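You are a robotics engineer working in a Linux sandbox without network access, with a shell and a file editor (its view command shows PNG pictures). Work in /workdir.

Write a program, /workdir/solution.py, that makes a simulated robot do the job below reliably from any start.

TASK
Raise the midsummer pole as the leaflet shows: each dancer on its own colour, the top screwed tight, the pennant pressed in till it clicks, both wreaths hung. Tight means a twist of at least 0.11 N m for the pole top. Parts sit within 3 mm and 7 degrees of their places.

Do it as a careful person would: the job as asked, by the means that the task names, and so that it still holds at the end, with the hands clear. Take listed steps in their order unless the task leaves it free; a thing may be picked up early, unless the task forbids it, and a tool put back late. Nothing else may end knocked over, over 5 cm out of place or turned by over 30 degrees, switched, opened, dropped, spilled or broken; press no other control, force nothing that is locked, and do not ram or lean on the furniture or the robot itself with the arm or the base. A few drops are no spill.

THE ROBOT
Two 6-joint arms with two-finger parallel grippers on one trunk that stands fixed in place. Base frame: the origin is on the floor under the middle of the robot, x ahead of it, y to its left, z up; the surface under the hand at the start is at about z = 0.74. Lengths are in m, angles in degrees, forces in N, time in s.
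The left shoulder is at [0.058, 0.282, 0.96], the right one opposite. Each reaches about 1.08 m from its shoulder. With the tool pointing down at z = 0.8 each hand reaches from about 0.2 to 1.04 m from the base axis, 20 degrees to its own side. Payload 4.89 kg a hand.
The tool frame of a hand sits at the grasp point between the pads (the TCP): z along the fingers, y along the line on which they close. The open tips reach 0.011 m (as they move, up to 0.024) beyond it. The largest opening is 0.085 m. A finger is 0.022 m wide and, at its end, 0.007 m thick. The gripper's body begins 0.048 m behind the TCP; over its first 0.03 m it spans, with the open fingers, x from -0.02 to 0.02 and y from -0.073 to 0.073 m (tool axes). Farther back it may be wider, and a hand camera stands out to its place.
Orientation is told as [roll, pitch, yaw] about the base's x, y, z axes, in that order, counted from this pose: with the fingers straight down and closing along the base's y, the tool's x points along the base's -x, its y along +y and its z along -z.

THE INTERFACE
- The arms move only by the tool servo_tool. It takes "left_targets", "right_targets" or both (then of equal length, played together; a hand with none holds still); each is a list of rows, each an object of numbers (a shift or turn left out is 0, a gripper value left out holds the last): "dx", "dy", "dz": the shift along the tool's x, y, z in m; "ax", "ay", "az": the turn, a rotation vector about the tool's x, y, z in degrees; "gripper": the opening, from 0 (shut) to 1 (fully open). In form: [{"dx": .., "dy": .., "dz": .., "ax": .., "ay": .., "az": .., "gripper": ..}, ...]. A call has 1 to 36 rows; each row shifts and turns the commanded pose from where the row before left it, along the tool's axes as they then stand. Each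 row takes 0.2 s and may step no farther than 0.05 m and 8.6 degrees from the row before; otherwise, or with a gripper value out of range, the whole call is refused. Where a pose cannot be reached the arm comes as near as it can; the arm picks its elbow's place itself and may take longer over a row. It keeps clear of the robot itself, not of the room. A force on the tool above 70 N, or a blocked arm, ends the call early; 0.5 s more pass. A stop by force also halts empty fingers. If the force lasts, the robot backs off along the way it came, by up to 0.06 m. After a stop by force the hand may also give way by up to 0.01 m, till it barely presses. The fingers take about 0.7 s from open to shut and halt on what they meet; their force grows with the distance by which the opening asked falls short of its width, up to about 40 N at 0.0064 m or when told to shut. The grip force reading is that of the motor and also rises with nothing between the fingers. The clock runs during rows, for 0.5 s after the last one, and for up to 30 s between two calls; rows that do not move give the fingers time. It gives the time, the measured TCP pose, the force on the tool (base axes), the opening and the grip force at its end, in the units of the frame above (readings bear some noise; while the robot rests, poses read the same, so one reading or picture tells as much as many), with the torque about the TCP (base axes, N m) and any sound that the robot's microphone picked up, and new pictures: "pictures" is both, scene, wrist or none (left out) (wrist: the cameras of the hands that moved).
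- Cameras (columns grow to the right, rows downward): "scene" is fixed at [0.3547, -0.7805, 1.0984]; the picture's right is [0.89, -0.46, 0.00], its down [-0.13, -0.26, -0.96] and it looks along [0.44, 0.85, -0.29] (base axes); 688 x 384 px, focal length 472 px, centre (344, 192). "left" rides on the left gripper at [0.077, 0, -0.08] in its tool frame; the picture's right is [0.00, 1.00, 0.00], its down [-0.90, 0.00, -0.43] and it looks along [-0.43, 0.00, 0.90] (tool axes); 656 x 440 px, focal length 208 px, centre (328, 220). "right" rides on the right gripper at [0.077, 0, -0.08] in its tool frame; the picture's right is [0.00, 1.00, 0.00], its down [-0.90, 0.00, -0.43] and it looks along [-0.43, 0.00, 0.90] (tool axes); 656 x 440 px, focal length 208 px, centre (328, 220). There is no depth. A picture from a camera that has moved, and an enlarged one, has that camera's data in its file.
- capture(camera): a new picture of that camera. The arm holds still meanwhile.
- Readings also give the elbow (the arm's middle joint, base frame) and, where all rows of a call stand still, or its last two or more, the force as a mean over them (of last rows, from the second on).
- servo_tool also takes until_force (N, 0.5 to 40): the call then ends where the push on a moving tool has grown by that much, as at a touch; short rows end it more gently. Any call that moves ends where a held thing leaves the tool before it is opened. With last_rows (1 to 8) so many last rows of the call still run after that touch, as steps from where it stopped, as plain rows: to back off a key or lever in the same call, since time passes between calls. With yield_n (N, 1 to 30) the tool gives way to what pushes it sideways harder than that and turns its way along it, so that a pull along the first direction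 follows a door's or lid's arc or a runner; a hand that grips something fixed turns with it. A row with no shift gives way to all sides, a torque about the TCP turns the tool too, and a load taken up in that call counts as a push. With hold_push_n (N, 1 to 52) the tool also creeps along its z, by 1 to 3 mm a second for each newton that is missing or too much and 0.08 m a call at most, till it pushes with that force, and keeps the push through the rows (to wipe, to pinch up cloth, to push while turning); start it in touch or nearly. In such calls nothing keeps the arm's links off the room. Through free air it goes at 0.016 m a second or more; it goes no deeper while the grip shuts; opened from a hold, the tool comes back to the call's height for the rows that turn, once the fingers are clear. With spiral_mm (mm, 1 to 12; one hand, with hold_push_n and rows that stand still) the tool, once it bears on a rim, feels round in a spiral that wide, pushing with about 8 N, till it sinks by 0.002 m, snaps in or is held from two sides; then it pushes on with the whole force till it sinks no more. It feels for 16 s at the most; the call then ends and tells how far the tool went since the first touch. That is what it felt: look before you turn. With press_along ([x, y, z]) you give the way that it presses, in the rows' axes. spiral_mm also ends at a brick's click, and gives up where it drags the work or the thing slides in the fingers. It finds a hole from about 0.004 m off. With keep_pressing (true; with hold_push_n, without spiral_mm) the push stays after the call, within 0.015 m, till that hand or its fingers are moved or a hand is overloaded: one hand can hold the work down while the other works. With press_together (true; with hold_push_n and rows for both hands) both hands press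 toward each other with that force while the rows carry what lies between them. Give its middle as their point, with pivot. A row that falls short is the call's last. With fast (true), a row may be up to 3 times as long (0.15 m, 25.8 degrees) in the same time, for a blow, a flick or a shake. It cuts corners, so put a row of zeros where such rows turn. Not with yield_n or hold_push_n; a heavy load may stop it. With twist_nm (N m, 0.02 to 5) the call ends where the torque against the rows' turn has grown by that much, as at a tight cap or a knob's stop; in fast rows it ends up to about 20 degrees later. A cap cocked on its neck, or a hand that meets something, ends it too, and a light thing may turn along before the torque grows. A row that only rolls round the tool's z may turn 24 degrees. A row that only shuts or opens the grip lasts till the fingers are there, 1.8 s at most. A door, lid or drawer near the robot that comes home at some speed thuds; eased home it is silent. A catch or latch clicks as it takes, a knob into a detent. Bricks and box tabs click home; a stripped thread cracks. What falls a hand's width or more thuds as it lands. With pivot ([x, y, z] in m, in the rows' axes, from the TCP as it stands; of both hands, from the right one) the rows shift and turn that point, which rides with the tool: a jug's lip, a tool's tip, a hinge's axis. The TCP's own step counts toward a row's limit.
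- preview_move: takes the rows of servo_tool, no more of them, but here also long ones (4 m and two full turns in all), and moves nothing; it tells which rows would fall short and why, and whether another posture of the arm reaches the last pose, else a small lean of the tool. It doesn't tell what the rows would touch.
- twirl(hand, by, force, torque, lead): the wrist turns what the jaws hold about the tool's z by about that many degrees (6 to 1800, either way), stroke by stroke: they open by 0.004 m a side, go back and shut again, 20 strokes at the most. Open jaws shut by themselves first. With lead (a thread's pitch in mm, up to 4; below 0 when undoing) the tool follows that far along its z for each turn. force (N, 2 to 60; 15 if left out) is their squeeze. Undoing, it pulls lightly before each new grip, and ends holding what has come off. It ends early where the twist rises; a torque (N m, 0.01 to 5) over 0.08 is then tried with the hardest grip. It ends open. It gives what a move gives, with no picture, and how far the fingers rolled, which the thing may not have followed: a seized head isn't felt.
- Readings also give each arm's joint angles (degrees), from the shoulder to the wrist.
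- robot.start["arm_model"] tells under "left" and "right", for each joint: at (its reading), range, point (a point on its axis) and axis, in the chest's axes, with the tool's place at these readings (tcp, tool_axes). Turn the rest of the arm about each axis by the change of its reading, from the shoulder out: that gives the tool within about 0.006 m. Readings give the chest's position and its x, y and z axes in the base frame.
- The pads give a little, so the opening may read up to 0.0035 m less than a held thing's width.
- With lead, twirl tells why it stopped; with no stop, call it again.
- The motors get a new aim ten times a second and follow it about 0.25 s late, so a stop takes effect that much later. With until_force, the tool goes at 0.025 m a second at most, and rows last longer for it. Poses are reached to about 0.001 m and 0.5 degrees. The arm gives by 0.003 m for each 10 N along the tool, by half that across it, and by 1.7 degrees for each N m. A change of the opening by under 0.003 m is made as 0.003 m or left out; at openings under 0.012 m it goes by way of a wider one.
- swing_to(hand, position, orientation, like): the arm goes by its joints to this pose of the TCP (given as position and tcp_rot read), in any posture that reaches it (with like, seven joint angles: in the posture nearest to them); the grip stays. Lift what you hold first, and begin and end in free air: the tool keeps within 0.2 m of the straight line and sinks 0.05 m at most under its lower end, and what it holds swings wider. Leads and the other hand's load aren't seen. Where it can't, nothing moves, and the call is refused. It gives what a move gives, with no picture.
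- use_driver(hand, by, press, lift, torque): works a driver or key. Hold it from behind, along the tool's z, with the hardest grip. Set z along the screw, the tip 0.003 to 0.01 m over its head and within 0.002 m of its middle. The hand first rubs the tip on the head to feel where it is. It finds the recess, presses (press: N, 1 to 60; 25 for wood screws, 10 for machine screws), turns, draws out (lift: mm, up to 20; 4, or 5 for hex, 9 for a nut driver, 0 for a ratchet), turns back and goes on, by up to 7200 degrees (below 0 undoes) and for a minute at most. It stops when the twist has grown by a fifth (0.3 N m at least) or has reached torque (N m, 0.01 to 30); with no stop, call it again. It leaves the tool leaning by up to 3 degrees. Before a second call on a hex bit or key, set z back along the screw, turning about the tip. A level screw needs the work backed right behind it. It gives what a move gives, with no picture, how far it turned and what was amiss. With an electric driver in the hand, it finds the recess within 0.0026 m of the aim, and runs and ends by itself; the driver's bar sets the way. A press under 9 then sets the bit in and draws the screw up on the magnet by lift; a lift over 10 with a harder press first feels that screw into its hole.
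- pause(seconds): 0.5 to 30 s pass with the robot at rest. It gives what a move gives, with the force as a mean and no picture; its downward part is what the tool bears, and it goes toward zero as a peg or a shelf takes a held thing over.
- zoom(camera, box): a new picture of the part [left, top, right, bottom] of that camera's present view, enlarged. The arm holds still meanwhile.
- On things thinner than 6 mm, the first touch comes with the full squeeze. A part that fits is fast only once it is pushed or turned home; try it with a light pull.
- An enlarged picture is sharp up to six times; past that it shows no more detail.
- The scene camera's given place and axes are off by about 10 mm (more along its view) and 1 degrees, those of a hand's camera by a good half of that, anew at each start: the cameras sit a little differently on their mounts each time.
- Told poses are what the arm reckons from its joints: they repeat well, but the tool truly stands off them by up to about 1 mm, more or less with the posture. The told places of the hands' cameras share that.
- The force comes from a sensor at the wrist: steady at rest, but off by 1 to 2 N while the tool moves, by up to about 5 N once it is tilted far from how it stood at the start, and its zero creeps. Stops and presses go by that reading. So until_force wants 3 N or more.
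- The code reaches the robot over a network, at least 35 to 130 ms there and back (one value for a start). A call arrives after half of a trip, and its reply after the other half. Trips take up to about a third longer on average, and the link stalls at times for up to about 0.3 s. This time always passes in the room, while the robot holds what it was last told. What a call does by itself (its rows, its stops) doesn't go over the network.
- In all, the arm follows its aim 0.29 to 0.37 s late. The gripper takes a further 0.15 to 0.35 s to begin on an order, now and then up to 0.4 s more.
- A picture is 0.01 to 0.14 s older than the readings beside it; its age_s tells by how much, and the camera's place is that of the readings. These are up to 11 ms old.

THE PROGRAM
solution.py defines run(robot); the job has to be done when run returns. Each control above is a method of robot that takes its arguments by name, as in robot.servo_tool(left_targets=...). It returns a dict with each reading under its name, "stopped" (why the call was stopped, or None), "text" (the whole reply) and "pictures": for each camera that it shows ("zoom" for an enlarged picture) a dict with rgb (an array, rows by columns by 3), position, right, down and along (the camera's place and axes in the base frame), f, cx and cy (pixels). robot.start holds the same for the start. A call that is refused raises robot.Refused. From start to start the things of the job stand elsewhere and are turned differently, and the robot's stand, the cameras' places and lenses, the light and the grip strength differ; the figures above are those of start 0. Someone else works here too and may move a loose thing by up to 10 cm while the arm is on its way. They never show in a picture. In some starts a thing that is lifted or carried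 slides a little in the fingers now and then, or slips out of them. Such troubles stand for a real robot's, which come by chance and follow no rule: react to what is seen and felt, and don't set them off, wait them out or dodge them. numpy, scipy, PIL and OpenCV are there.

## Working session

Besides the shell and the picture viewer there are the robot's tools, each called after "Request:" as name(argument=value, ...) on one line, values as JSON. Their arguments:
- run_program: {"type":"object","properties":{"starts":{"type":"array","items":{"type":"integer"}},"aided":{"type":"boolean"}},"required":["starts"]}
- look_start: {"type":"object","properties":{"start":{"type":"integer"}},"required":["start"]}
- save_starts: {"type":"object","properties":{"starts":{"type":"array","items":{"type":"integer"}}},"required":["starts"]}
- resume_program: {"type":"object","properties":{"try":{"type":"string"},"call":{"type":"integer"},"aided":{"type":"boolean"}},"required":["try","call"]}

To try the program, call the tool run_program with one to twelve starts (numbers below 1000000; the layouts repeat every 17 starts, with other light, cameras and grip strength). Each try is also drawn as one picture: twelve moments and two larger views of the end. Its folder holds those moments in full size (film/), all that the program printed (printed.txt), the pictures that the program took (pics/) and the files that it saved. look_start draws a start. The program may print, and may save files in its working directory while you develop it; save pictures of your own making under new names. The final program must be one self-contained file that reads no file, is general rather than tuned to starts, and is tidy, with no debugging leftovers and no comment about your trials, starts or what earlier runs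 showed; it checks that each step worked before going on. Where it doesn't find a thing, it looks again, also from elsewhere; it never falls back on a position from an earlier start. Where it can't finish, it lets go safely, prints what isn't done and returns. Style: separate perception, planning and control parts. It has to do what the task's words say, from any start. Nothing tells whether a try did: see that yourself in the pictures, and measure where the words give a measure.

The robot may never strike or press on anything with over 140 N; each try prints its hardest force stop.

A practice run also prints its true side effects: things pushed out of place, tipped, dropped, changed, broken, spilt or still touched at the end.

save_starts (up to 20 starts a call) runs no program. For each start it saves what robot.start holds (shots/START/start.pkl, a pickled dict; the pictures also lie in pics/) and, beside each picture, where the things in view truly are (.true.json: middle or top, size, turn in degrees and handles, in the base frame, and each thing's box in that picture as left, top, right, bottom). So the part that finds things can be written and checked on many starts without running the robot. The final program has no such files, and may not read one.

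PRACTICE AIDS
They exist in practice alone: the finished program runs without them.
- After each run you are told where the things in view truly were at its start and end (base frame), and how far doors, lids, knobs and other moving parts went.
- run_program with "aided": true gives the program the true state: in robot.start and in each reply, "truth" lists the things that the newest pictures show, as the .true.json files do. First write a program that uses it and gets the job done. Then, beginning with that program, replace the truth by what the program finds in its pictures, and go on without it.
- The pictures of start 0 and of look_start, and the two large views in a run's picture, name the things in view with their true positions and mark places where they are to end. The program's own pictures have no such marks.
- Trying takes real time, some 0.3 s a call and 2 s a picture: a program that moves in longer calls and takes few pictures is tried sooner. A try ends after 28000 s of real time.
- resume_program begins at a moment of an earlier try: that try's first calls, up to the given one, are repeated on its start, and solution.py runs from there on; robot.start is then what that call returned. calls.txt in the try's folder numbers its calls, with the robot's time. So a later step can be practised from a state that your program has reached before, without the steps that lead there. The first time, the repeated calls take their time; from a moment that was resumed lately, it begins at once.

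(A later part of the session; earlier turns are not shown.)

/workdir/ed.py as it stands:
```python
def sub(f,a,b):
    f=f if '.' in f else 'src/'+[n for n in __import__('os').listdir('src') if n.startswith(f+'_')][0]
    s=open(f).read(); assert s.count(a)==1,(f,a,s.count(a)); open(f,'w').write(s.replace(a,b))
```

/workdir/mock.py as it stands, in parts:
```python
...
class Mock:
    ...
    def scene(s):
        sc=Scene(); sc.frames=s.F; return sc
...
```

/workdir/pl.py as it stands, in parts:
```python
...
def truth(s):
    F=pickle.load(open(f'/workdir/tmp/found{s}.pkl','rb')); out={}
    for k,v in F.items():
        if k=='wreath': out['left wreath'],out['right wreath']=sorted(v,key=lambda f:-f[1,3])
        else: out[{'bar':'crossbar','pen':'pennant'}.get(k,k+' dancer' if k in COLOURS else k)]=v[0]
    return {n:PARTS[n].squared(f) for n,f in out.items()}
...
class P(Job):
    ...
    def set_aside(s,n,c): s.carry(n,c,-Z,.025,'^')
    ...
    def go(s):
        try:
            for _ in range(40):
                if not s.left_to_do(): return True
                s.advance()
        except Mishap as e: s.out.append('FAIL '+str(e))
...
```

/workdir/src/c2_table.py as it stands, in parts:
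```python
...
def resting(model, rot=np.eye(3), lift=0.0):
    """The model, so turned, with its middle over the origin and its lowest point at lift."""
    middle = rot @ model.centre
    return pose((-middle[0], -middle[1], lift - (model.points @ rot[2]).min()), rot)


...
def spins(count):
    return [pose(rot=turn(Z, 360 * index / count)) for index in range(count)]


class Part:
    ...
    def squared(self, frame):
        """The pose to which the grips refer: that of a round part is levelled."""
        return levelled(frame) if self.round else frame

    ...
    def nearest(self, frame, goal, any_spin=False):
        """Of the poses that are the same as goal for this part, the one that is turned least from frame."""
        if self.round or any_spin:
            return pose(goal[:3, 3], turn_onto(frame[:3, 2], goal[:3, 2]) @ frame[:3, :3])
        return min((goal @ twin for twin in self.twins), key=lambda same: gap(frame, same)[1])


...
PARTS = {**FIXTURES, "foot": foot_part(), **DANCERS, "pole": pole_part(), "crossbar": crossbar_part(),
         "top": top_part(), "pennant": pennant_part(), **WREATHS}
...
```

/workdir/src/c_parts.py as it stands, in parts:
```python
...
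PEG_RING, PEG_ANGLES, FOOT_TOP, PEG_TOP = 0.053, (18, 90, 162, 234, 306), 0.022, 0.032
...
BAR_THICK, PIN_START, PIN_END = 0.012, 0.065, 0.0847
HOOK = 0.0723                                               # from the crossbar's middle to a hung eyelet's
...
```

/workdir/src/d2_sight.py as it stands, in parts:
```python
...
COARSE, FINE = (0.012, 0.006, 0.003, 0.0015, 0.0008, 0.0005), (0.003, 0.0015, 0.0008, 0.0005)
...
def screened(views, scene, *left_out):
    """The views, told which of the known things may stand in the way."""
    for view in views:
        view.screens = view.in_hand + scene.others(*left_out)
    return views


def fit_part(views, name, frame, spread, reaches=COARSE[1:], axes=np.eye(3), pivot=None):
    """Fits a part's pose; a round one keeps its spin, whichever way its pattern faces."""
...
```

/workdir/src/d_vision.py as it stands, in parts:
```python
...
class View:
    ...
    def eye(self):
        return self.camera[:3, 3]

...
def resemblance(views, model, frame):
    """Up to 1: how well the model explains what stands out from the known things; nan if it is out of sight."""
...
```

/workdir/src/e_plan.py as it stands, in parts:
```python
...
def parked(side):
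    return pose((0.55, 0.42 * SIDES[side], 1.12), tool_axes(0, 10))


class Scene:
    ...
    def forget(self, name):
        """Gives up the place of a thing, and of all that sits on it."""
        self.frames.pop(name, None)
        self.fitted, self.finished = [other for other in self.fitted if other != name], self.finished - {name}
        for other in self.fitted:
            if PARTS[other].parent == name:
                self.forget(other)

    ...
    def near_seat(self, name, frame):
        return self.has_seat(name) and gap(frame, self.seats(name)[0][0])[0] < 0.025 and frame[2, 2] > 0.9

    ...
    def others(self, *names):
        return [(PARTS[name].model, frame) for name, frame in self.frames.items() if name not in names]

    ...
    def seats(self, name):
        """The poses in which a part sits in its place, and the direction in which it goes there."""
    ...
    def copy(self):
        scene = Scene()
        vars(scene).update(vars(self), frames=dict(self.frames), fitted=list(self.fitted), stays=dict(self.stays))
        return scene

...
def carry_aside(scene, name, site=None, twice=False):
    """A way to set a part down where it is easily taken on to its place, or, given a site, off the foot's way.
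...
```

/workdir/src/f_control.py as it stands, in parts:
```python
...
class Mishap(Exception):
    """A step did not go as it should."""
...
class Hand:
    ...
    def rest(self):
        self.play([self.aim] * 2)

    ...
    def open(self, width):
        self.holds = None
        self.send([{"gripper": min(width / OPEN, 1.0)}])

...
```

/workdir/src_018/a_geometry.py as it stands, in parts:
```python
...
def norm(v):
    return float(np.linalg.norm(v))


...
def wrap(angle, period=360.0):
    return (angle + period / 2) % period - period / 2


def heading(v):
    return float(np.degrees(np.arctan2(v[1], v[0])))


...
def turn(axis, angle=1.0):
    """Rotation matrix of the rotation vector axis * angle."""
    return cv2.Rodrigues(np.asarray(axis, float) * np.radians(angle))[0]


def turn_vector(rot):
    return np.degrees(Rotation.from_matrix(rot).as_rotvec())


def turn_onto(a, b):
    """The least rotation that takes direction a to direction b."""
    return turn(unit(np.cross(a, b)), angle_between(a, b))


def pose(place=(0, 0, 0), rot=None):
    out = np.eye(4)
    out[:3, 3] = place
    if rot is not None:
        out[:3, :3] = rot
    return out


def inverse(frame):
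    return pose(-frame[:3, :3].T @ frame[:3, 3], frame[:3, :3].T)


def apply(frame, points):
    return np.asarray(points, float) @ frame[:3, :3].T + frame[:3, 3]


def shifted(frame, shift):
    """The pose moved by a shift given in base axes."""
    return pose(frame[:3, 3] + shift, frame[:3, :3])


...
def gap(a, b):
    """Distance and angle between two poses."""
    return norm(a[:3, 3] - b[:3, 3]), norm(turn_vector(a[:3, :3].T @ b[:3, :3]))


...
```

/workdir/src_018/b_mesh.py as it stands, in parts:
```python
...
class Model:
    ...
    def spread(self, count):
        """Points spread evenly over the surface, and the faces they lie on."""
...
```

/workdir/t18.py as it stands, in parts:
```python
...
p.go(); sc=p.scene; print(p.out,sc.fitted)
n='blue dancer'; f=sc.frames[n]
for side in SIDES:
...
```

```bash
cd /workdir && cat src/d2_sight.py; sed -n 292,303p src/g_job.py; cat dev_tail.py; cat pd.py; cat mock.py; cat ed.py; cat pl.py
```

```text
# =============================================================================
# PERCEPTION: the hand cameras' mounts, and where the things are
# =============================================================================
SEARCH_ORDER = [*FIXTURES, "foot", *list(DANCERS)[:-1], "crossbar", *WREATHS, "pole", "pennant", "top", "white dancer"]
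COARSE, FINE = (0.012, 0.006, 0.003, 0.0015, 0.0008, 0.0005), (0.003, 0.0015, 0.0008, 0.0005)

# How far a pose may be off: three shifts and three turns.
ON_LEVEL = (0.005, 0.005, 0.0001, 0.2, 0.2, 6)      # lying on the table (base axes)
KEYED = (0.002, 0.002, 0.0001, 0.7, 0.7, 0.02)      # standing in a square hole (base axes)
IN_SEAT = (0.002, 0.002, 0.0001, 0.7, 0.7, 2)       # fitted (base axes)
SHAKEN = (0.005, 0.005, 0.0001, 0.7, 0.7, 6)       # fitted, on a foot that may have been pushed (base axes)
ANYHOW = (0.006, 0.006, 0.006, 8, 8, 8)
FIRM = (0.0015, 0.001, 0.0003, 1, 0.3, 3)           # held as it was taken (tool axes)
SLID = (0.006, 0.001, 0.006, 1, 12, 1)              # moved between the pads (tool axes)


def merit_of(found):
    return np.nan_to_num(found.score) + found.support if found else 0.0


def screened(views, scene, *left_out):
    """The views, told which of the known things may stand in the way."""
    for view in views:
        view.screens = view.in_hand + scene.others(*left_out)
    return views


def fit_part(views, name, frame, spread, reaches=COARSE[1:], axes=np.eye(3), pivot=None):
    """Fits a part's pose; a round one keeps its spin, whichever way its pattern faces."""
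    part = PARTS[name]
    spin = 40.0 * (len(part.looks) > 1 or name == "pole" and abs(frame[2, 2]) < 0.5)
    found = max((fit(views, part.model, frame @ look, spread, reaches, axes, pivot, spin) for look in part.looks),
                key=merit_of)
    found.frame = part.nearest(frame, found.frame)
    return found


def fit_nearby(views, name, frame, spread):
    """Fits a part's pose, starting from places round the given one as well if that proves poor."""
    found = fit_part(views, name, frame, spread, pivot=frame[:3, 3])
    if found.proof < 0.5 and spread[0] > 0.004:
        starts = [shifted(frame, 0.007 * level(angle)) for angle in range(0, 360, 60)]
        best = max((fit_part(views, name, start, spread, COARSE, pivot=start[:3, 3]) for start in starts),
                   key=lambda other: merit_of(other) + other.proof)
        return best if best.proof > 0.5 and merit_of(best) > merit_of(found) + 0.1 else found
    return found


def region(low, high):
    return lambda points: ((points[:, :2] > low) & (points[:, :2] < high)).all(axis=1)


def around(place, distance):
    return region(place[:2] - distance, place[:2] + distance)


def find(views, scene, name, allowed, fallen=False, height=0.0):
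    """Seeks a thing that lies about, within the allowed region and so high over the table. Gives its Fit, or None."""
    part, large = PARTS[name], name in FIXTURES
    rests = [shifted(rest, (scene.table + height) * Z) for rest in part.laid + part.fallen * fallen]
    entries = search(views, part.model, rests, part.key, allowed, 0.007 if large else 0.003)
    if large and name != "rack":
        return Fit(entries[0][1], 1.0, entries[0][0]) if entries and entries[0][0] > 0.35 else None
    fits = [fit_part(views, name, frame, ON_LEVEL, COARSE[1:4]) for score, frame in entries[:5] if score > 0.25]
    best = max(fits, key=merit_of, default=None)
    if merit_of(best) < 0.7:
        return None
    if name == "pole" and best.frame[2, 2] > 0.9 and "rack" in scene.frames:
        place = np.r_[apply(best.frame, part.model.centre)[:2], rests[0][2, 3]]
        best = fit_part(views, name, pose(place, scene.frames["rack"][:3, :3]), KEYED, COARSE[1:4])
    best.frame = part.squared(best.frame)
    return best


def find_anywhere(views, scene, name, fallen):
    """Seeks a thing all over the table; and, if it may have fallen, on the foot too."""
    views, far = screened(views, scene), (1.3, 0.85) if name in FIXTURES else (1.1, 0.7)
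    found = find(views, scene, name, region((0.6, -0.55), far), fallen)
    if fallen and name in ORDER and "foot" in scene.frames and merit_of(found) < 1.4:
        on_foot = find(views, scene, name, around(scene.frames["foot"][:3, 3], 0.08), fallen, FOOT_TOP)
        return on_foot if merit_of(on_foot) > max(merit_of(found), 1.0) else found
    return found


def find_seated(views, scene, name):
    """The part's Fit if the views show it in its place, else None."""
    seat = scene.seats(name)[0][0]
    if not resemblance(screened(views, scene, name), PARTS[name].model, seat) > 0.25:
        return None
    found = fit_part(views, name, seat, KEYED if name == "pole" else IN_SEAT)
    return found if found.score > 0.6 and found.support > 0.4 and gap(found.frame, seat)[0] < 0.005 else None


def looks_gone(views, scene, name):
    """Whether the views show plainly that a thing is not where it is believed to be."""
    part = PARTS[name]
    views = screened(views, scene, name)
    if not resemblance(views, part.model, scene.frames[name]) < 0.4:
        return False
    found = fit_part(views, name, scene.frames[name], ON_LEVEL, COARSE[1:4])
    return merit_of(found) < 0.55 or gap(found.frame, scene.frames[name])[0] > 0.006


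def calibrate(side, sightings, foot, height_spread):
    """A camera's mount, the errors of its arm's joints, and the foot's pose; None if the sightings do not agree.

    Each sighting is a told pose of the tool, and the foot's pose as the camera saw it from there."""
    def solved(x):
        frame = pose(foot[:3, 3] + x[10:13] * MM, turn(Z, x[13]) @ foot[:3, :3])
        return CAMERA @ pose(x[:3] * MM, turn(x[3:6])), np.r_[0, x[6:10], 0], frame

    def misses(x):
        mount, errors, frame = solved(x)
        offsets = [inverse(frame) @ corrected(side, tool, errors) @ mount @ seen for tool, seen in sightings]
        return np.array([np.r_[apply(offset, FOOT_TOP * Z) - FOOT_TOP * Z, turn_vector(offset[:3, :3])]
                         for offset in offsets])

    def weighed(x):
        spreads = np.repeat([8, 0.8, 0.3], [3, 3, 4])
        return np.r_[(misses(x) / np.repeat([0.0004, 0.15], 3)).ravel(), x[:10] / spreads, x[12] * MM / height_spread]

    sightings = list(sightings)
    while len(sightings) > 4:
        x = least_squares(weighed, np.zeros(14), loss="soft_l1").x
        distances = np.linalg.norm(misses(x)[:, :3], axis=1)
        if distances.max() < 0.0015:
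            return solved(x)
        del sightings[np.argmax(distances)]
    return None


def pose_in_hand(view, name, frame, touch):
    """Fits a held part, which may have slid or swung about the point where the pads touch it."""
    def worth(found):
        return found.proof + 0.5 * found.support - 6 * norm(apply(found.frame, touch) - pivot)

    axes, pivot, thin = view.tool[:3, :3], apply(frame, touch), name == "pennant"
    view.gloom, view.screens = 2.0, [(SLIT, view.tool)] if thin else view.in_hand[:1]
    spread = FIRM[:5] + (0.1 if name == "pole" else FIRM[5],)
    firm = max((fit_part([view], name, frame @ pose(rot=turn(Z, twist)), spread, FINE, axes, pivot)
                for twist in ((0, 5, -5, 10, -10) if thin else (0,))), key=worth)
    if firm.support > 0.8 and firm.proof > (0.87 if thin else 0.72):
        return firm
    slides = [(0, 0), *itertools.product((0, -0.007, 0.007), (-0.004, 0.004, 0.011, 0.018)), (0.014, 0), (-0.014, 0)]
    swings = (0, 5, -5, 12, -12) if name in ("pole", "pennant") else (0, 14, -14)
    guesses = [shifted(turned(frame, turn(axes[:, 1], swing), pivot), axes @ (x, 0, z))
               for (x, z), swing in itertools.product(slides, swings)]
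    rough = [fit([view], PARTS[name].model, guess, SLID, (0.005, 0.003, 0.0015), axes, pivot) for guess in guesses]
    slid = max((fit_part([view], name, found.frame, SLID, FINE, axes, pivot) for found in sorted(rough, key=worth)[-6:]),
               key=worth)
    return slid if slid.support > 0.6 and worth(slid) - worth(firm) > 0.1 else firm


def facing_of(view, frame):
    """The heading in which a standing dancer looks; None if neither of its eyes is in sight."""
    toward, angles = heading(view.eye - frame[:3, 3]), np.arange(-78, 79)
    band = [frame[:3, 3] + 0.0088 * level(toward + angle) + 0.043 * Z for angle in angles]
    bright = shade_of(view.colours(view.project(band)[0], 1))[:, 2]
    dip = np.maximum(np.minimum(bright[:-24], bright[24:]) - bright[12:-12] - 0.3, 0)
    marks, count = ndimage.label(dip)
    eyes = [np.average(angles[12:-12], weights=dip * (marks == mark)) for mark in range(1, count + 1)
            if dip[marks == mark].sum() > 0.6]
    if len(eyes) == 2 and abs(eyes[1] - eyes[0] - EYES_APART) < 8:
        return toward + np.mean(eyes)
    return toward + eyes[0] + np.sign(eyes[0]) * EYES_APART / 2 if len(eyes) == 1 and abs(eyes[0]) > 15 else None


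class Eye:
    """A hand's camera."""

    def __init__(self, robot, hand):
        self.robot, self.hand = robot, hand
        self.mount, self.calibrated = CAMERA, False
        picture = robot.capture(camera=hand.side)["pictures"][hand.side]
        self.table_colour, self.lens = None, View(picture, CAMERA, (1, 1, 1))

    def view(self, box=None):
        """A new picture: the whole, or the box (left, top, right, bottom) of it enlarged."""
        if box is None:
            picture = self.robot.capture(camera=self.hand.side)["pictures"][self.hand.side]
        else:
            picture = self.robot.zoom(camera=self.hand.side, box=[float(side) for side in box])["pictures"]["zoom"]
        if self.table_colour is None:
            self.table_colour = np.median(np.asarray(picture["rgb"])[100:380, 130:530, :3].reshape(-1, 3), axis=0)
        view = View(picture, self.hand.tool @ self.mount, self.table_colour)
        view.side, view.tool = self.hand.side, self.hand.tool
        view.in_hand = [(fingers_model(self.hand.opening), view.tool)]
        if self.hand.holds:
            view.in_hand.append((PARTS[self.hand.holds].model, view.tool @ self.hand.held))
        return view

    def view_of(self, name, frame, margin=0.012):
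        """A new picture, enlarged round a thing."""
        self.lens.camera = self.hand.tool @ self.mount
        pixels, depths = self.lens.project(apply(frame, PARTS[name].model.points))
        pad, size = margin * self.lens.f / max(depths.mean(), 0.05), self.lens.size
        low, high = np.clip([pixels.min(axis=0) - pad, pixels.max(axis=0) + pad], 0, size)
        half = size / 2 * max(((high - low) / size).max(), 1 / 6)
        middle = np.clip((low + high) / 2, half, size - half)
        view = self.view(None if half[0] > 0.47 * size[0] else np.r_[middle - half, middle + half])
        view.gloom = 0.0 if name == "foot" else 0.6
        return view
        found = self.look_at(hand, name, ON_LEVEL, goal)
        if found is None:
            raise Mishap(f"the {name} did not stay where it was put")
        self.scene.frames[name] = part.squared(found.frame)

    def set_aside(self, name, carry):
        """Moves a part to a handier place on the table."""
        hand = self.hands[carry.side]
        if self.grasp(hand, name, carry):
            self.lift(hand, name, carry.grip)
            self.set_down(hand, carry.grip, carry.goal)



# ---- development only
import pickle as _pickle, time as _time, traceback as _tb, os as _os
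_T = []; _LOG = []; _DEPTH = [0]; _NOW = [0.0]; _LAST = [None]
def _note(*a): _T.append('%4d %6.1f ' % (len(_LOG), _NOW[0]) + '  ' * _DEPTH[0] + ' '.join(str(x) for x in a))
def _v(v, k=1, d=1): return '[' + ' '.join('%.*f' % (d, x * k) for x in np.ravel(v)) + ']'
def _show(a):
    if isinstance(a, str): return a
    if isinstance(a, np.integer): return str(a)
    if isinstance(a, Hand): return a.side
    if isinstance(a, Carry): return 'carry(%.1f %s w%.0f c%.1f tilt%.0f sp%.0f goal%s)' % (a.cost, a.side, a.grip.width * 1e3, a.grip.cost, angle_between(a.grip.tool[:3, 2], -Z), a.spare * 1e3, _v(a.goal[:3, 3], 1e3, 0))
    if isinstance(a, np.ndarray) and a.shape == (4, 4): return _v(a[:3, 3], 1e3)
    if isinstance(a, np.ndarray) and a.shape == (3,): return _v(a, 1e3)
    if isinstance(a, (int, float, bool, np.bool_)): return '%.4g' % a
    return ''
class _Rec:
    def __init__(self, robot):
        self._r = robot; self.start = robot.start; self.Refused = robot.Refused; _LOG.append(('start', {}, robot.start))
    def __getattr__(self, name):
        def call(**k):
            out = getattr(self._r, name)(**k)
            slim = dict(out); slim['pictures'] = {c: {q: w for q, w in p.items() if q != 'rgb'} for c, p in out.get('pictures', {}).items()}
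            _LOG.append((name, k, slim)); _NOW[0] = out.get('time', _NOW[0])
            odd = [l[:200] for l in out['text'].split('\n') if name == 'servo_tool' and l and not l.startswith(('left_', 'right_', 'time', 'chest', 'left joints', 'right joints', 'stops so', 'hardest'))]
            odd = [l for l in odd if 'as much as was asked' not in l]
            if odd: _note('!!', odd)
            return out
        return call
def _wrap(cls, name, after=None):
    f = getattr(cls, name)
    def g(self, *a, **k):
        if not after: _note(name, *[_show(x) for x in a])
        _DEPTH[0] += 1
        try: out = f(self, *a, **k)
        except Mishap as e:
            if not getattr(e, 'said', 0): _note('MISHAP', e); e.said = 1; _SAID.append('%d:%s' % (len(_LOG), e))
            raise
        finally: _DEPTH[0] -= 1
        if after: _note(name, *[_show(x) for x in a], '->', _show(out), after(self, a, out))
        return out
    setattr(cls, name, g)
_SAID = []
def _hs(h, a, out): return 'at%s F%s M%s w%.1f' % (_v(h.tool[:3, 3], 1e3), _v(h.read('wrist_force')), _v(h.read('moment'), 1, 2), h.opening * 1e3)
for _n, _f in list(vars(Job).items()):
    if callable(_f) and _n not in ('__init__', 'seating', 'left_to_do', 'advance', 'bring_foot', 'carry_out', 'reach_in', 'note_seated', 'feel_in', 'slip_on', 'look_at', 'look_at_parent', 'look_at_foot', 'look_in_hand', 'travel', 'look_at_face', 'crossbar_gave_way'): _wrap(Job, _n)
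_wrap(Job, 'travel', lambda s, a, o: 'lean %.0f roll %.0f' % (angle_between(a[0].tool[:3, 2], -Z), a[0].roll))
for _n in ('look_at_face', 'crossbar_gave_way'): _wrap(Job, _n, lambda s, a, o: '')
for _n in ('feel', 'shut', 'rest', 'spiral', 'waggle'): _wrap(Hand, _n, _hs)
_wrap(Hand, 'roll_by', lambda h, a, o: 'roll %.0f ' % h.roll + _hs(h, a, o))
_wrap(Hand, 'trim', lambda h, a, o: 'err%s %.1f' % (_v(h.tool[:3, 3] - a[0][:3, 3], 1e3), gap(h.tool, a[0])[1]))
_FITS = []
def _fitnote(tag, name, frame, r, ax=np.eye(3)):
    _note('~', tag, name, 'sup %.2f/%.2f sc %.2f' % (r.support, r.proof, r.score), 'at', _v(r.frame[:3, 3], 1e3), 'd', _v((r.frame[:3, 3] - frame[:3, 3]) @ ax, 1e3), _v(turn_vector(r.frame[:3, :3] @ frame[:3, :3].T) @ ax))
_fit_part, _find, _calibrate, _pih = fit_part, find, calibrate, pose_in_hand; _QUIET = [0]
def fit_part(views, name, frame, spread, reaches=COARSE[1:], axes=np.eye(3), pivot=None):
< truncated lines 273-274 >
...QUIET[0]:
        _fitnote({SHAKEN: 'shaken', KEYED: 'keyed', ON_LEVEL: 'level', IN_SEAT: 'seat', SLID: 'slid', ANYHOW: 'any'}.get(tuple(spread), 'firm'), name, frame, r, axes)
        if len(views) == 1: _FITS.append(dict(call=len(_LOG) - 1, name=name, frame=frame, out=r.frame, camera=views[0].camera, tool=views[0].tool, spread=tuple(spread), axes=axes, pivot=pivot, sup=r.support, score=r.score,
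            screens=[(next((n for n, p in PARTS.items() if p.model is m), None), f) for m, f in views[0].screens]))
    return r
def find(views, scene, name, *a, **k):
    _QUIET[0] += 1
    try: r = _find(views, scene, name, *a, **k)
    finally: _QUIET[0] -= 1
    if len(views) > 1 or not r: _note('~ find', name, r and 'sup %.2f sc %.2f at %s yaw %.0f zz %.2f' % (r.support, r.score, _v(apply(r.frame, PARTS[name].model.centre), 1e3), heading(r.frame[:3, 0]), r.frame[2, 2]))
    return r
def pose_in_hand(view, name, frame, touch):
    _QUIET[0] += 1
    try: r = _pih(view, name, frame, touch)
    finally: _QUIET[0] -= 1
    _fitnote('hand', name, frame, r, view.tool[:3, :3])
    _FITS.append(dict(call=len(_LOG) - 1, name=name, frame=frame, out=r.frame, spread=FIRM, axes=view.tool[:3, :3], pivot=apply(frame, touch), screens=[]))
    return r
def calibrate(side, s, foot, h):
    r = _calibrate(side, s, foot, h)
    if r:
        m, e, f = r; d = inverse(CAMERA) @ m
        _note('~ mount', _v(d[:3, 3], 1e3, 2), _v(turn_vector(d[:3, :3]), 1, 2), 'foot', _v(f[:3, 3], 1e3), 'n', len(s), 'joints', _v(e[1:5], 1, 2))
    return r
_run = run; _JOBS = []; _init = Job.__init__
def _keep(self, robot): _JOBS.append(self); _init(self, robot)
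Job.__init__ = _keep
def run(robot):
    t0 = _time.process_time()
    try: _run(_Rec(robot))
    except Exception: _note(_tb.format_exc()); print(_tb.format_exc()[-500:])
    finally:
        if _SAID: print('at', [x.split(':')[0] for x in _SAID])
        print('sim %.0f cpu %.0f calls %d' % (_NOW[0], _time.process_time() - t0, len(_LOG)))
        open('trace.txt', 'w').write('\n'.join(_T) + '\n')
        _pickle.dump(dict(log=_LOG, fits=_FITS, colours={s: e.table_colour for s, e in _JOBS[-1].eyes.items()}, mounts={s: e.mount for s, e in _JOBS[-1].eyes.items()}, errors={s: h.errors for s, h in _JOBS[-1].hands.items()}, frames=_JOBS[-1].scene.frames), open('log.pkl', 'wb'))
MOST_MISHAPS = 3
# drop statistics with the plan-only harness: pd.py seed count
from pl import *
import copy
rng=np.random.default_rng(int(sys.argv[1]))
class Done(Exception): pass
class D(P):
    def fit_in(s,n,c):
        if n==s.target and not s.dropped:
            s.dropped=True; part=PARTS[n]; a,b=s.scene.frames[n][:3,3],c.goal[:3,3]; s.scene.forget(n)
            taken=cKDTree(np.vstack([apply(f,m.cloud) for m,f in s.scene.others()]))
            for _ in range(200):
                p=a+(b-a)*rng.uniform(0,1)+rng.normal(0,.03,3); rs=part.fallen or part.laid
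                f=pose((p[0],p[1],.74),turn(Z,rng.uniform(0,360)))@rs[rng.integers(len(rs))]
                if p[0]>.64 and taken.query(apply(f,part.model.cloud))[0].min()>.007 and norm(p[:2]-s.scene.frames['foot'][:2,3])>.08: break
            s.scene.frames[n]=part.squared(f); s.out=['at%.0f,%.0f'%tuple(p[:2]*1e3)]; s.hands[c.side].aim=parked(c.side); return
        P.fit_in(s,n,c)
        if n==s.target: raise Done
    def face_outward(s,*a): return True
names=sys.argv[3:] or ['pole','pennant','red dancer','top','crossbar','left wreath']
for i in range(int(sys.argv[2])):
    l=int(rng.integers(17)); d=D(truth(l)); d.target,d.dropped=names[i%len(names)].replace('_',' '),False
    try: d.go()
    except Done: pass
    print(d.target,l,*[o for o in d.out],flush=True)
# crude offline stand-in for the robot: catches logic errors only
import sys,os,pickle,time,numpy as np,cv2
import solution as S
from solution import *
class Refused(Exception): pass
def truth(s):
    F=pickle.load(open(f'/workdir/tmp/found{s}.pkl','rb')); out={}
    for k,v in F.items():
        if k=='wreath': out['left wreath'],out['right wreath']=sorted(v,key=lambda f:-f[1,3])
        else: out[{'bar':'crossbar','pen':'pennant'}.get(k,k+' dancer' if k in COLOURS else k)]=v[0]
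    return out
class Mock:
    Refused=Refused
    def __init__(s,layout,events=()):
        s.F=truth(layout); s.F.update({n:s.F[n]@pose(rot=turn(Z,77*i+13*layout)) for i,n in enumerate(DANCERS)}); s.t=0; s.events=list(events); s.rng=np.random.default_rng(layout)
        s.T={h:pose((.655,.29*k,1.014),DOWN) for h,k in SIDES.items()}; s.w={h:.085 for h in SIDES}; s.held={h:None for h in SIDES}
        s.M={h:CAMERA@pose(s.rng.normal(0,.003,3),turn(s.rng.normal(0,.3,3))) for h in SIDES}; s.roll={h:0 for h in SIDES}
        s.fitted=[]; s.screwed=0; s.push=0; s.text=''; s.lifts={}
        s.start=s.reply(None); s.start['pictures']={h:s.pic(h) for h in SIDES}
    def reply(s,stopped):
        r=dict(stopped=stopped,text=s.text,time=s.t,pictures={}); s.text=''
        for h in SIDES:
            T=s.T[h]; r[h+'_position']=list(np.round(T[:3,3],4)); r[h+'_tcp_rot']=list(np.round(Rotation.from_matrix(T[:3,:3]@DOWN.T).as_euler('xyz',degrees=True),1))
            r[h+'_opening']=s.w[h]; r[h+'_wrist_force']=[0,0,s.push]; r[h+'_moment']=[0,0,min(.3,max(0,s.screwed-1300)*.007) if s.held[h] and s.held[h][0]=='top' else 0]
            r[h+'_joint angles']=[0]*6+[-SIDES[h]*s.roll[h]]
        return r
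    def scene(s):
        sc=Scene(); sc.frames=s.F; return sc
    def pic(s,h,box=None):
        W,H,f,c=656,440,208.,np.array([328.,220.])
        if box is not None: z=W/(box[2]-box[0]); f*=z; c=(c-box[:2])*z
        C=s.T[h]@s.M[h]; img=np.zeros((H*2,W*2,3),np.float32); img[:]=1; polys=[]
        for m,T in [(PARTS[n].model,T) for n,T in s.F.items()]+[(fingers_model(s.w[h]),s.T[h])]:
            P=apply(inverse(C)@T,m.points); u=(f*P[:,:2]/np.maximum(P[:,2:],1e-3)+c)*2-.5
            ok=(((apply(inverse(T),C[:3,3])-m.middles)*m.normals).sum(1)>0)&(P[m.faces,2].min(1)>.005)&(np.abs(u[m.faces]).max((1,2))<3e4)
            col=paint_colours(m.paints)*(.9+.15*(m.normals@T[2,:3]))[:,None]
            if m is PARTS['foot'].model: col[m.paints==PAINT['hidden']]=paint_colours(PAINT['wood'])
            big=m is PARTS['foot'].model or any(m is p.model for p in FIXTURES.values())
            d=np.linalg.norm(P[m.faces].mean(1),axis=1)
            if big: d=10-np.arange(len(d))*1e-5+(m is PARTS['leaflet'].model)
            polys+=[(d[i],np.int32(u[m.faces[i]]*16),col[i]) for i in np.flatnonzero(ok)]
        for d,p,col in sorted(polys,key=lambda q:-q[0]): cv2.fillConvexPoly(img,p,tuple(map(float,col)),cv2.LINE_8,4)
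        for n,T in s.F.items():
            for a in (21,-21) if n in DANCERS else ():
                p=apply(T,.0088*level(a)+.043*Z); q=apply(inverse(C),p)
                if (T[:3,:3]@level(a))@unit((C[:3,3]-p)*[1,1,0])>.3 and q[2]>.03 and not (s.held[h] and s.held[h][0]==n): cv2.circle(img,tuple(np.int32(((f*q[:2]/q[2]+c)*2-.5)*16).tolist()),int(.0008*f/q[2]*32),(.15,.15,.15),-1,8,4)
        img=cv2.resize(img,(W,H),interpolation=cv2.INTER_AREA)*[180,168,145]+s.rng.normal(0,1.5,(H,W,3))
        return dict(rgb=np.clip(img,0,255).astype(np.uint8),f=f,cx=c[0],cy=c[1])
    def capture(s,camera): return dict(text='',pictures={camera:s.pic(camera)})
    def zoom(s,camera,box): return dict(text='',pictures={'zoom':s.pic(camera,np.array(box))})
    def pause(s,seconds): s.t+=seconds; return s.reply(None)
    def drop(s,n):
        p=PARTS[n]; rs=p.fallen or p.laid; c=apply(s.F[n],p.model.centre)
        s.F[n]=pose((c[0]+s.rng.normal(0,.015),c[1]+s.rng.normal(0,.015),.74),turn(Z,s.rng.uniform(0,360)))@rs[s.rng.integers(len(rs))]
    def servo_tool(s,until_force=None,twist_nm=None,hold_push_n=None,spiral_mm=None,press_along=None,**k):
        (key,rows),=k.items(); h=key.split('_')[0]; assert 1<=len(rows)<=36; stopped=None
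        for r in rows:
            d=np.array([r.get(q,0) for q in('dx','dy','dz')]); a=np.array([r.get(q,0) for q in('ax','ay','az')])
            if norm(d)>.05 or norm(a)>(24 if norm(a[:2])<1e-6 and norm(d)<1e-9 else 8.6): raise Refused(str(r))
            new=s.T[h]@pose(d,turn(a)); s.t+=.2; H=s.held[h]
            if not H and s.w[h]==0 and 'pennant' in s.fitted and norm(new[:3,3]-apply(s.F['pennant'],(0,0,PENNANT_HEIGHT+tip_reach(0)-.003)))<.004 and d[2]>0:
                if until_force: stopped='touch'; break
                s.text='heard: snap'; s.F['pennant']=s.scene().seats('pennant')[0][0]
            if H and H[0] not in s.fitted and H[0]!='foot':
                n=H[0]; f=new@H[1]; p=PARTS[n]
                if apply(f,p.model.points)[:,2].min()<.7395 and until_force: stopped='touch'; break
                if p.parent in s.F and (p.parent in s.fitted or p.parent=='foot'):
                    seats,way=s.scene().seats(n); off=f[:3,3]-seats[0][:3,3]
                    if norm(np.cross(off,way))<.003 and -.0005<off@way-(-.001 if n=='pennant' else 0) and n not in WREATHS:
                        if until_force: stopped='touch'; s.T[h]=shifted(new,-way*(off@way+.001*(n=='pennant'))); s.F[n]=s.T[h]@H[1]; break
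                        if n=='pennant' and d[2]>0:
                            s.push+=3.3
                            if s.push>15: s.text='heard: snap'
                            s.T[h]=new; s.held[h]=(n,inverse(new)@s.F[n]); continue
                if s.events and s.events[0][1]==n and f[2,3]-s.lifts[n]>.04 and s.events[0][0]!='move':
                    e=s.events.pop(0)[0]
                    if e=='drop': s.drop(n); s.held[h]=H=None; s.w[h]=0; stopped='left'; break
                    s.held[h]=H=(n,pose((.002,0,.003),turn(Y,6))@H[1])
            s.T[h]=new
            j=joints_for(h,new); s.roll[h]=j[5] if j is not None else s.roll[h]+a[2]
            if s.events and s.events[0][0]=='move' and norm(new[:3,3]-s.F[s.events[0][1]][:3,3])<.15:
                n=s.events.pop(0)[1]; s.F[n]=shifted(s.F[n],[-.03,.05,0])
            if H:
                n=H[0]
                if n=='foot' or n=='pole' and n in s.fitted:
                    ch=new@H[1]@inverse(s.F[n])
                    for q in ['foot']+s.fitted: s.F[q]=ch@s.F[q]; s.F[q][:3,:3]=Rotation.from_matrix(s.F[q][:3,:3]).as_matrix()
                elif n=='top' and n in s.fitted:
                    s.screwed+=a[2]; s.F[n]=shifted(s.scene().seats(n)[0][0],-Z*THREAD_START*min(1,s.screwed/1300))
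                    if twist_nm and s.screwed>1308: stopped='twist'; break
                else: s.F[n]=new@H[1]
            if 'gripper' in r:
                w=r['gripper']*.085; s.t+=.6; s.push=0
                if w>s.w[h]:
                    if H and H[0] in ORDER and H[0] not in s.fitted and PARTS[H[0]].parent in s.fitted+['foot']:
                        seat=PARTS[H[0]].nearest(s.F[H[0]],s.scene().seats(H[0])[0][0]); g=gap(seat,s.F[H[0]])
                        if g[0]<.008: s.fitted.append(H[0]); s.F[H[0]]=shifted(seat,-.003*Z*(H[0] in WREATHS)+.006*Z*(H[0]=='pennant')); print(H[0][:6],'%.1f/%.1f'%(g[0]*1e3,g[1]),end=' ',flush=True)
                    s.held[h]=None; s.w[h]=w
                else:
                    s.w[h]=w
                    if w==0:
                        c=[(gap(f@turn4@g.tool,new)[0]+gap(f@turn4@g.tool,new)[1]/5000,n,g) for n,f0 in s.F.items() if norm(f0[:3,3]-new[:3,3])<.25 for f in [PARTS[n].squared(f0)] for turn4 in [np.eye(4)] for g in PARTS[n].grips+PARTS[n].spare_grips+POLE_HOLDS*(n=='pole')]
                        e,n,g=min(c,key=lambda q:q[0])
                        if e<.012: s.held[h]=(n,inverse(new)@s.F[n]); s.w[h]=g.width; s.lifts[n]=s.F[n][2,3]
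        s.t+=.5
        return s.reply(stopped)
if __name__=='__main__':
    ev=[tuple(a.replace('_',' ').split(':')) for a in sys.argv[2:]]
    os.makedirs(f'tmp/mock{sys.argv[1]}',exist_ok=True); m=Mock(int(sys.argv[1]),ev); os.chdir(f'tmp/mock{sys.argv[1]}')
    S.run(m); print('facing',[round(wrap(heading(m.F[n][:3,0])-heading(m.F[n][:3,3]-m.F['foot'][:3,3]))) for n in DANCERS],'fitted',len(m.fitted),'screwed %.0f'%m.screwed)
def sub(f,a,b):
    f=f if '.' in f else 'src/'+[n for n in __import__('os').listdir('src') if n.startswith(f+'_')][0]
    s=open(f).read(); assert s.count(a)==1,(f,a,s.count(a)); open(f,'w').write(s.replace(a,b))
# plan-only harness: real step logic and routes, perfect seeing and moving.  pl.py LAYOUT...
import sys,time,pickle,numpy as np
G=globals()
for _n in 'a_geometry a2_arm b_mesh c_parts c2_table d_vision d2_sight e_plan f_control g_job'.split(): exec(compile(open(f'/workdir/src/{_n}.py').read(),_n,'exec'),G)
def truth(s):
    F=pickle.load(open(f'/workdir/tmp/found{s}.pkl','rb')); out={}
    for k,v in F.items():
        if k=='wreath': out['left wreath'],out['right wreath']=sorted(v,key=lambda f:-f[1,3])
        else: out[{'bar':'crossbar','pen':'pennant'}.get(k,k+' dancer' if k in COLOURS else k)]=v[0]
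    return {n:PARTS[n].squared(f) for n,f in out.items()}
class FH:
    def __init__(s,side): s.side=side; s.aim=parked(side); s.holds=None; s.held=None; s.opening=OPEN; s.way_out=None
    def follow(s,legs,pace=1): s.aim=legs[-1][-1]
    @property
    def tool(s): return s.aim
    @property
    def roll(s): return joints_for(s.side,s.aim)[5]
lean=lambda T: angle_between(T[:3,2],-Z)
class P(Job):
    def __init__(s,frames):
        s.scene=Scene(); s.scene.frames=frames; s.hands={h:FH(h) for h in SIDES}; s.site=None; s.out=[]; s.attempt=None
    def carry(s,name,c,way,hover,tag):
        h=s.hands[c.side]; g=c.grip; T=s.scene.frames[name]@g.tool
        s.travel(h,backed(T,stand_off(name,g))); h.opening=g.width; h.aim=shifted(T,lift_for(name)*Z); h.holds,h.held=name,inverse(g.tool); s.scene.forget(name)
        s.travel(h,shifted(c.goal@g.tool,-way*hover)); h.holds=None; h.opening+=.008; h.aim=backed(c.goal@g.tool,stand_off(name,g)); s.scene.frames[name]=PARTS[name].squared(c.goal)
        if tag or c.cost>3.3 or lean(T)>25: s.out.append(f'{tag}{name.split()[0]}:{c.side[0]}{c.cost:.1f}w{g.width*1e3:.0f}({lean(T):.0f},{lean(c.goal@g.tool):.0f})')
    def set_aside(s,n,c): s.carry(n,c,-Z,.025,'^')
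    def fit_in(s,n,c): s.carry(n,c,s.scene.seats(n)[1],hover_for(n),''); s.scene.fitted.append(n); s.scene.finished|={n}-{'top'}-set(DANCERS)
    def face_outward(s,n,side,lo,hi): s.out+=[f'turn{side[0]}{lo},{hi}']*(hi-lo<280); return True
    def slide_foot(s,c): s.scene.move_foot(c.goal); s.out.append('foot%.0f,%.0f,%.0f'%(*c.goal[:2,3]*1e3,heading(c.goal[:3,0])))
    def tighten(s):
        h=best_screwing(s.scene)
        if h is None: raise Mishap('no hold')
        s.out.append('hold%s%.1f'%(h.side[0],h.cost)); s.scene.finished.add('top')
    def go(s):
        try:
            for _ in range(40):
                if not s.left_to_do(): return True
                s.advance()
        except Mishap as e: s.out.append('FAIL '+str(e))
if __name__=='__main__':
    for l in map(int,sys.argv[1:]):
        t=time.time(); p=P(truth(l)); p.go(); print(l,*p.out,'t%.0f'%(time.time()-t),flush=True)
```

```bash
cd /workdir && export OMP_NUM_THREADS=1 OPENBLAS_NUM_THREADS=1 && python - <<'E'
from ed import sub
sub('c2','''    def grips_for(self, frame):''','''    def settled(self, frame):
        """The axes with which the part comes to rest when it is let down on the table from that pose."""
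        turns = spins(72) if self.round or self.lying_grips else self.twins
        up = max(((rest @ spin)[2, :3] for rest in self.laid + self.fallen for spin in turns), key=frame[2, :3].dot)
        return frame[:3, :3] @ turn_onto(up, frame[2, :3])

    def grips_for(self, frame):''')
sub('e','''        rest = min((turn_onto(frame[2, :3], rest[2, :3]) for rest in part.rests(frame)),
                   key=lambda rot: norm(turn_vector(rot)))
        choices += [[pose(spot) @ spin @ resting(part.model, frame[:3, :3] @ rest.T)] for spin in spins(12)]
''','''        rest = resting(part.model, part.settled(frame))
        choices += [[pose(spot) @ spin @ rest] for spin in spins(12)]
''')
sub('e','''        middle = apply(frame, PARTS[name].model.centre) - self.frames["foot"][:3, 3]
        return PARTS[name].parent if self.near_seat(name, frame) else name
''','''        lowest = apply(frame, PARTS[name].model.points)[:, 2].min()
        if self.near_seat(name, frame):
            return PARTS[name].parent
        return "foot" if lowest > self.table + FOOT_TOP - 0.005 else name
''')
E
grep -n "ground_of" src/*.py; (timeout 550 python pd.py 1 12 pole pennant red_dancer > tmp/pd1.txt 2>&1 &  timeout 550 python pd.py 2 12 top crossbar left_wreath > tmp/pd2.txt 2>&1; wait); cat tmp/pd1.txt tmp/pd2.txt
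```

```text
src/e_plan.py:67:    def ground_of(self, name, frame):
src/e_plan.py:289:        taking = scene.room(side, name, scene.ground_of(name, frame))
pole 8 at756,-107 FAIL no hand can bring the pole to its place
pennant 8 at784,-119 pennant:r4.0w6(1,90)
red dancer 4 at783,-172 ^red:r6.5w23(22,22) red:l5.4w23(47,45)
pole 13 at753,-119 ^pole:l4.1w20(0,0)
pennant 15 at776,-162 pennant:r3.3w6(1,90)
red dancer 8 at698,115 ^red:l5.2w23(2,2) blue:l2.1w23(30,30) ^red:l4.2w23(47,45)
pole 16 at767,-184 pole:r3.8w20(15,75)
pennant 14 at798,-239 pennant:r3.4w6(1,90)
red dancer 3 at929,146 red:l3.8w23(47,45)
pole 4 at757,-154 ^pole:l11.6w20(20,20) pole:l5.0w20(40,50)
pennant 2 at834,-136 FAIL no hand can bring the pennant to its place
red dancer 4 at784,-163 ^red:r6.6w23(2,2) red:l3.7w23(47,45)
top 14 at739,-259
crossbar 4 at736,-208
left wreath 4 at746,109
top 2 at662,168
crossbar 4 at740,-199
left wreath 15 at742,315 ^left:l2.5w56(10,10)
top 1 at674,-117
crossbar 11 at902,-95
left wreath 3 at706,80 left:l3.8w56(10,76)
top 7 at717,96
crossbar 1 at712,-270
left wreath 12 at717,227
```

```bash
cd /workdir && export OMP_NUM_THREADS=1 OPENBLAS_NUM_THREADS=1 && python - <<'E'
from ed import sub
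# seats with any spin
sub('e','''    def ground_of(self, name, frame):''','''    def sits(self, name, frame):
        """Whether a part at that pose sits in its place, or only lacks its last touch."""
        distance, angle = gap(frame, shifted(self.seats(name)[0][0], PARTS[name].rise * Z))
        return distance < 0.006 and (name != "pennant" or angle < 4.5)

    def ground_of(self, name, frame):''')
sub('c2','''        self.play = 0.0014 ''','''        self.rise = 0.0                 # how far over its seat it stays when it is let go
        self.play = 0.0014 ''')
sub('c2','''    part.stiff, part.play = 0.006, 0.0011''','''    part.stiff, part.rise, part.play = 0.006, 0.006, 0.0011''')
sub('c2','''    part.entry, part.play = PIN_END - HOOK + 0.004, 0.002''','''    part.entry, part.rise, part.play = PIN_END - HOOK + 0.004, -0.003, 0.002''')
E
grep -n "stiff" src/*.py
```

```text
src/c2_table.py:75:        self.stiff = 0.0                # how much of that, at the end, takes force
src/c2_table.py:173:    part.stiff, part.rise, part.play = 0.006, 0.006, 0.0011
src/g_job.py:323:        entry, stiff = PARTS[name].entry, PARTS[name].stiff
src/g_job.py:346:            tool = shifted(tool, axes_from(way, sight)[:, [1, 0]] @ offset * PARTS[name].play - stiff * way)
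src/g_job.py:349:                    else self.feel_in(hand, tool, way, entry - stiff, spiral)):
src/g_job.py:366:        seat = shifted(seat, (part.stiff - 0.003 * (name in WREATHS)) * Z)
```

```bash
cd /workdir && export OMP_NUM_THREADS=1 OPENBLAS_NUM_THREADS=1 && python - <<'E'
from ed import sub
sub('e','''    def sits(self, name, frame):
        """Whether a part at that pose sits in its place, or only lacks its last touch."""
        distance, angle = gap(frame, shifted(self.seats(name)[0][0], PARTS[name].rise * Z))
        return distance < 0.006 and (name != "pennant" or angle < 4.5)
''','''    def note_in_seat(self, name, frame):
        """Notes a part that stands in its place. It counts as fitted, unless it is a pennant that points amiss."""
        self.frames[name] = PARTS[name].squared(frame)
        if name != "pennant" or abs(wrap(heading(frame[:3, 0]) - heading(self.seats(name)[0][0][:3, 0]))) < 4.5:
            self.fitted.append(name)
''')
sub('c2','''        self.rise = 0.0                 # how far over its seat it stays when it is let go
''','')
sub('c2','''    part.stiff, part.rise, part.play = 0.006, 0.006, 0.0011''','''    part.stiff, part.play = 0.006, 0.0011''')
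sub('c2','''    part.entry, part.rise, part.play = PIN_END - HOOK + 0.004, -0.003, 0.002''','''    part.entry, part.play = PIN_END - HOOK + 0.004, 0.002''')
sub('g','''            if found:
                scene.frames[name] = PARTS[name].squared(found.frame)
                scene.fitted.append(name)
''','''            if found:
                scene.note_in_seat(name, found.frame)
''')
sub('g','''        scene.frames[name] = part.squared(found.frame)
        if gap(found.frame, seat)[0] < 0.006:
            scene.fitted.append(name)
''','''        scene.frames[name] = part.squared(found.frame)
        if gap(found.frame, seat)[0] < 0.006:
            scene.note_in_seat(name, found.frame)
''')
sub('g','''        seat = part.nearest(frame, scene.seats(name)[0][0])
''','''        seat = part.nearest(frame, scene.seats(name)[0][0], name == "pennant")
''')
sub('g','''        seats, way = self.scene.seats(hand.holds)
        return PARTS[hand.holds].nearest(planned @ hand.held, seats[0]) @ inverse(hand.held), way
''','''        (seats, way), any_spin = self.scene.seats(hand.holds), hand.holds == "pennant" and planned[2, 2] > -0.5
        return PARTS[hand.holds].nearest(planned @ hand.held, seats[0], any_spin) @ inverse(hand.held), way
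''')
sub('d2','''    """The part's Fit if the views show it in its place, else None."""
    seat = scene.seats(name)[0][0]
    if not resemblance(screened(views, scene, name), PARTS[name].model, seat) > 0.25:
        return None
''','''    """The part's Fit if the views show it in its place (a pennant any way round, and at any depth), else None."""
    views, seats = screened(views, scene, name), scene.seats(name)[0][:1]
    if name == "pennant":
        seats = [shifted(seats[0] @ spin, rise * Z) for spin in spins(36) for rise in (0, PARTS[name].stiff)]
    score, seat = max(((np.nan_to_num(resemblance(views, PARTS[name].model, seat)), seat) for seat in seats),
                      key=lambda entry: entry[0])
    if score < 0.25:
        return None
''')
sub('d2','''def fit_part(views, name, frame, spread, reaches=COARSE[1:], axes=np.eye(3), pivot=None):
    """Fits a part's pose; a round one keeps its spin, whichever way its pattern faces."""
    part = PARTS[name]
    spin = 40.0 * (len(part.looks) > 1 or name == "pole" and abs(frame[2, 2]) < 0.5)
''','''def fit_part(views, name, frame, spread, reaches=COARSE[1:], axes=np.eye(3), pivot=None):
    """Fits a part's pose; a round one keeps its spin, whichever way its pattern faces."""
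    part = PARTS[name]
    spin = 40.0 * (len(part.looks) > 1 or name == "pole" and abs(frame[2, 2]) < 0.5)
    if name == "pole" and abs(frame[:3, 2] @ axes[:, 2]) < 0.85:
        spin = max(spin, 6.0)
''')
E
cat > pd2.py <<'E'
# awkward drops (touching things, on the foot) with the plan-only harness: pd2.py seed count [names]
from pl import *
rng=np.random.default_rng(int(sys.argv[1]))
class Done(Exception): pass
class D(P):
    def fit_in(s,n,c):
        if n==s.target and not s.dropped:
            s.dropped=True; part=PARTS[n]; a,b=s.scene.frames[n][:3,3],c.goal[:3,3]; s.scene.forget(n)
            foot=s.scene.frames['foot'][:3,3]
            pts=np.vstack([apply(f,m.spread(6000)[0]) for m,f in s.scene.others()]); onfoot=rng.uniform()<.4 and n not in('pole','crossbar')
            if onfoot: pts=pts[pts[:,2]>.74+.0235]
            taken=cKDTree(pts)
            for _ in range(20000):
                p=a+(b-a)*rng.uniform(0,1)+rng.normal(0,.04,3); rs=part.fallen or part.laid
                f=pose((p[0],p[1],.74+.022*onfoot),turn(Z,rng.uniform(0,360)))@rs[rng.integers(len(rs))]
                r=norm(p[:2]-foot[:2])
                if not (p[0]>.64 and (r<.068 if onfoot else r>.08)): continue
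                d=taken.query(apply(f,part.model.spots))[0].min()
                if (d>.0015 if onfoot else .0012<d<.005): break
            else: raise Done
            s.scene.frames[n]=part.squared(f); s.out=['ONFOOT' if onfoot else 'TOUCH','at%.0f,%.0f'%tuple(p[:2]*1e3)]; s.hands[c.side].aim=parked(c.side); s.snap=s.scene.copy(); return
        P.fit_in(s,n,c)
        if n==s.target: raise Done
    def face_outward(s,*a): return True
names=sys.argv[3:] or ['red dancer','top','blue dancer','left wreath','white dancer','pennant','crossbar','pole']
for i in range(int(sys.argv[2])):
    l=int(rng.integers(17)); d=D(truth(l)); d.target,d.dropped=names[i%len(names)].replace('_',' '),False
    try: d.go()
    except Done: pass
    print(d.target,l,*[o for o in d.out],flush=True)
    if d.out and 'FAIL' in d.out[-1]: pickle.dump((d.target,d.snap.frames,d.snap.fitted,d.snap.finished),open(f'tmp/fail_{sys.argv[1]}_{i}.pkl','wb'))
E
python - <<'E'
from ed import sub
sub('g','''        if carry is None:
            raise Mishap(f"no hand can bring the {name} to its place")
        self.fit_in(name, carry)
''','''        if carry:
            return self.fit_in(name, carry)
        aside = carry_aside(scene, name, twice=True)
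        if aside is None:
            raise Mishap(f"no hand can bring the {name} to its place")
        self.set_aside(name, aside)
''')
E
(timeout 570 python pd2.py 1 24 > tmp/pd1.txt 2>&1 &  timeout 570 python pd2.py 2 24 > tmp/pd2.txt 2>&1; wait); cat tmp/pd1.txt tmp/pd2.txt | sort
```

```text
blue dancer 10 ONFOOT at772,26 FAIL no hand can bring the blue dancer to its place
blue dancer 10 ONFOOT at815,2 FAIL no hand can bring the blue dancer to its place
blue dancer 16 ONFOOT at746,-52 ^blue:l5.0w23(2,2) white:l1.8w23(30,30) blue:l3.6w23(47,45)
blue dancer 6 TOUCH at645,138 ^blue:l9.2w52(1,1) blue:r4.0w23(47,45)
blue dancer 7 ONFOOT at776,27 white:l1.8w23(30,30) blue:l2.7w23(62,30)
blue dancer 9 TOUCH at708,299 blue:l6.6w23(47,45)
crossbar 0 TOUCH at744,-85
crossbar 0 TOUCH at757,-55
crossbar 10 TOUCH at795,-87 ^crossbar:l3.1w20(0,0)
crossbar 5 TOUCH at738,-127
crossbar 6 TOUCH at797,140
crossbar 7 TOUCH at754,-203
left wreath 1 ONFOOT at686,56 ^left:l5.8w56(30,30)
left wreath 11 ONFOOT at699,66 ^left:l7.9w56(40,40)
left wreath 12 TOUCH at762,173 ^left:l1.5w56(0,0)
left wreath 3 ONFOOT at748,-4 ^left:l9.4w56(40,40)
left wreath 4 ONFOOT at830,-19 FAIL no hand can bring the left wreath to its place
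left wreath 8 TOUCH at785,83 ^left:l6.1w56(20,20)
pennant 0 TOUCH at761,-29 FAIL no hand can bring the pennant to its place
pennant 10 TOUCH at833,-189 pennant:r6.9w6(1,90)
pennant 2 TOUCH at716,70 FAIL no hand can bring the pennant to its place
pennant 3 TOUCH at847,-158 pennant:r6.8w6(1,90)
pennant 6 ONFOOT at674,16 FAIL no hand can bring the pennant to its place
pennant 7 TOUCH at720,-127 FAIL no hand can bring the pennant to its place
pole 13 TOUCH at766,-184 FAIL no hand can bring the pole to its place
pole 15 TOUCH at752,-63 FAIL no hand can bring the pole to its place
pole 15 TOUCH at772,-182 FAIL no hand can bring the pole to its place
pole 3 TOUCH at849,-162 FAIL no hand can bring the pole to its place
pole 5 TOUCH at805,-99
pole 9 TOUCH at751,-221 FAIL no hand can bring the pole to its place
red dancer 0 TOUCH at799,117 ^red:l5.2w23(2,2) red:l3.9w23(47,45)
red dancer 14 ONFOOT at774,-53 FAIL no hand can bring the red dancer to its place
red dancer 14 ONFOOT at783,-37 FAIL no hand can bring the red dancer to its place
red dancer 2 TOUCH at727,66 FAIL no hand can bring the red dancer to its place
red dancer 4 ONFOOT at814,-47 ^red:l5.5w18(60,48)
red dancer 8 TOUCH at678,62 ^red:l9.5w52(1,1) blue:l2.1w23(30,30) ^red:l4.3w23(47,45)
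top 12 ONFOOT at765,-8 FAIL no hand can bring the top to its place
top 12 TOUCH at807,-28 FAIL no hand can bring the top to its place
top 15 TOUCH at783,-173
top 4 TOUCH at848,-333 top:r3.5w26(0,0)
top 6 TOUCH at789,-71
top 8 ONFOOT at720,-39 FAIL no hand can bring the top to its place
white dancer 0 ONFOOT at664,112 ^white:l4.7w23(2,2) white:l3.8w23(47,45)
white dancer 1 TOUCH at674,112 ^white:l5.0w23(2,2) purple:l1.6w23(30,30) white:l3.5w23(47,45)
white dancer 11 ONFOOT at768,11 ^white:l6.1w18(60,48)
white dancer 11 TOUCH at757,102 ^white:l8.3w23(2,2) white:l4.0w23(47,45)
white dancer 14 ONFOOT at750,-49 ^white:l8.7w52(1,1) white:l3.8w23(47,45)
white dancer 2 ONFOOT at780,11 white:l3.8w23(54,45)
```

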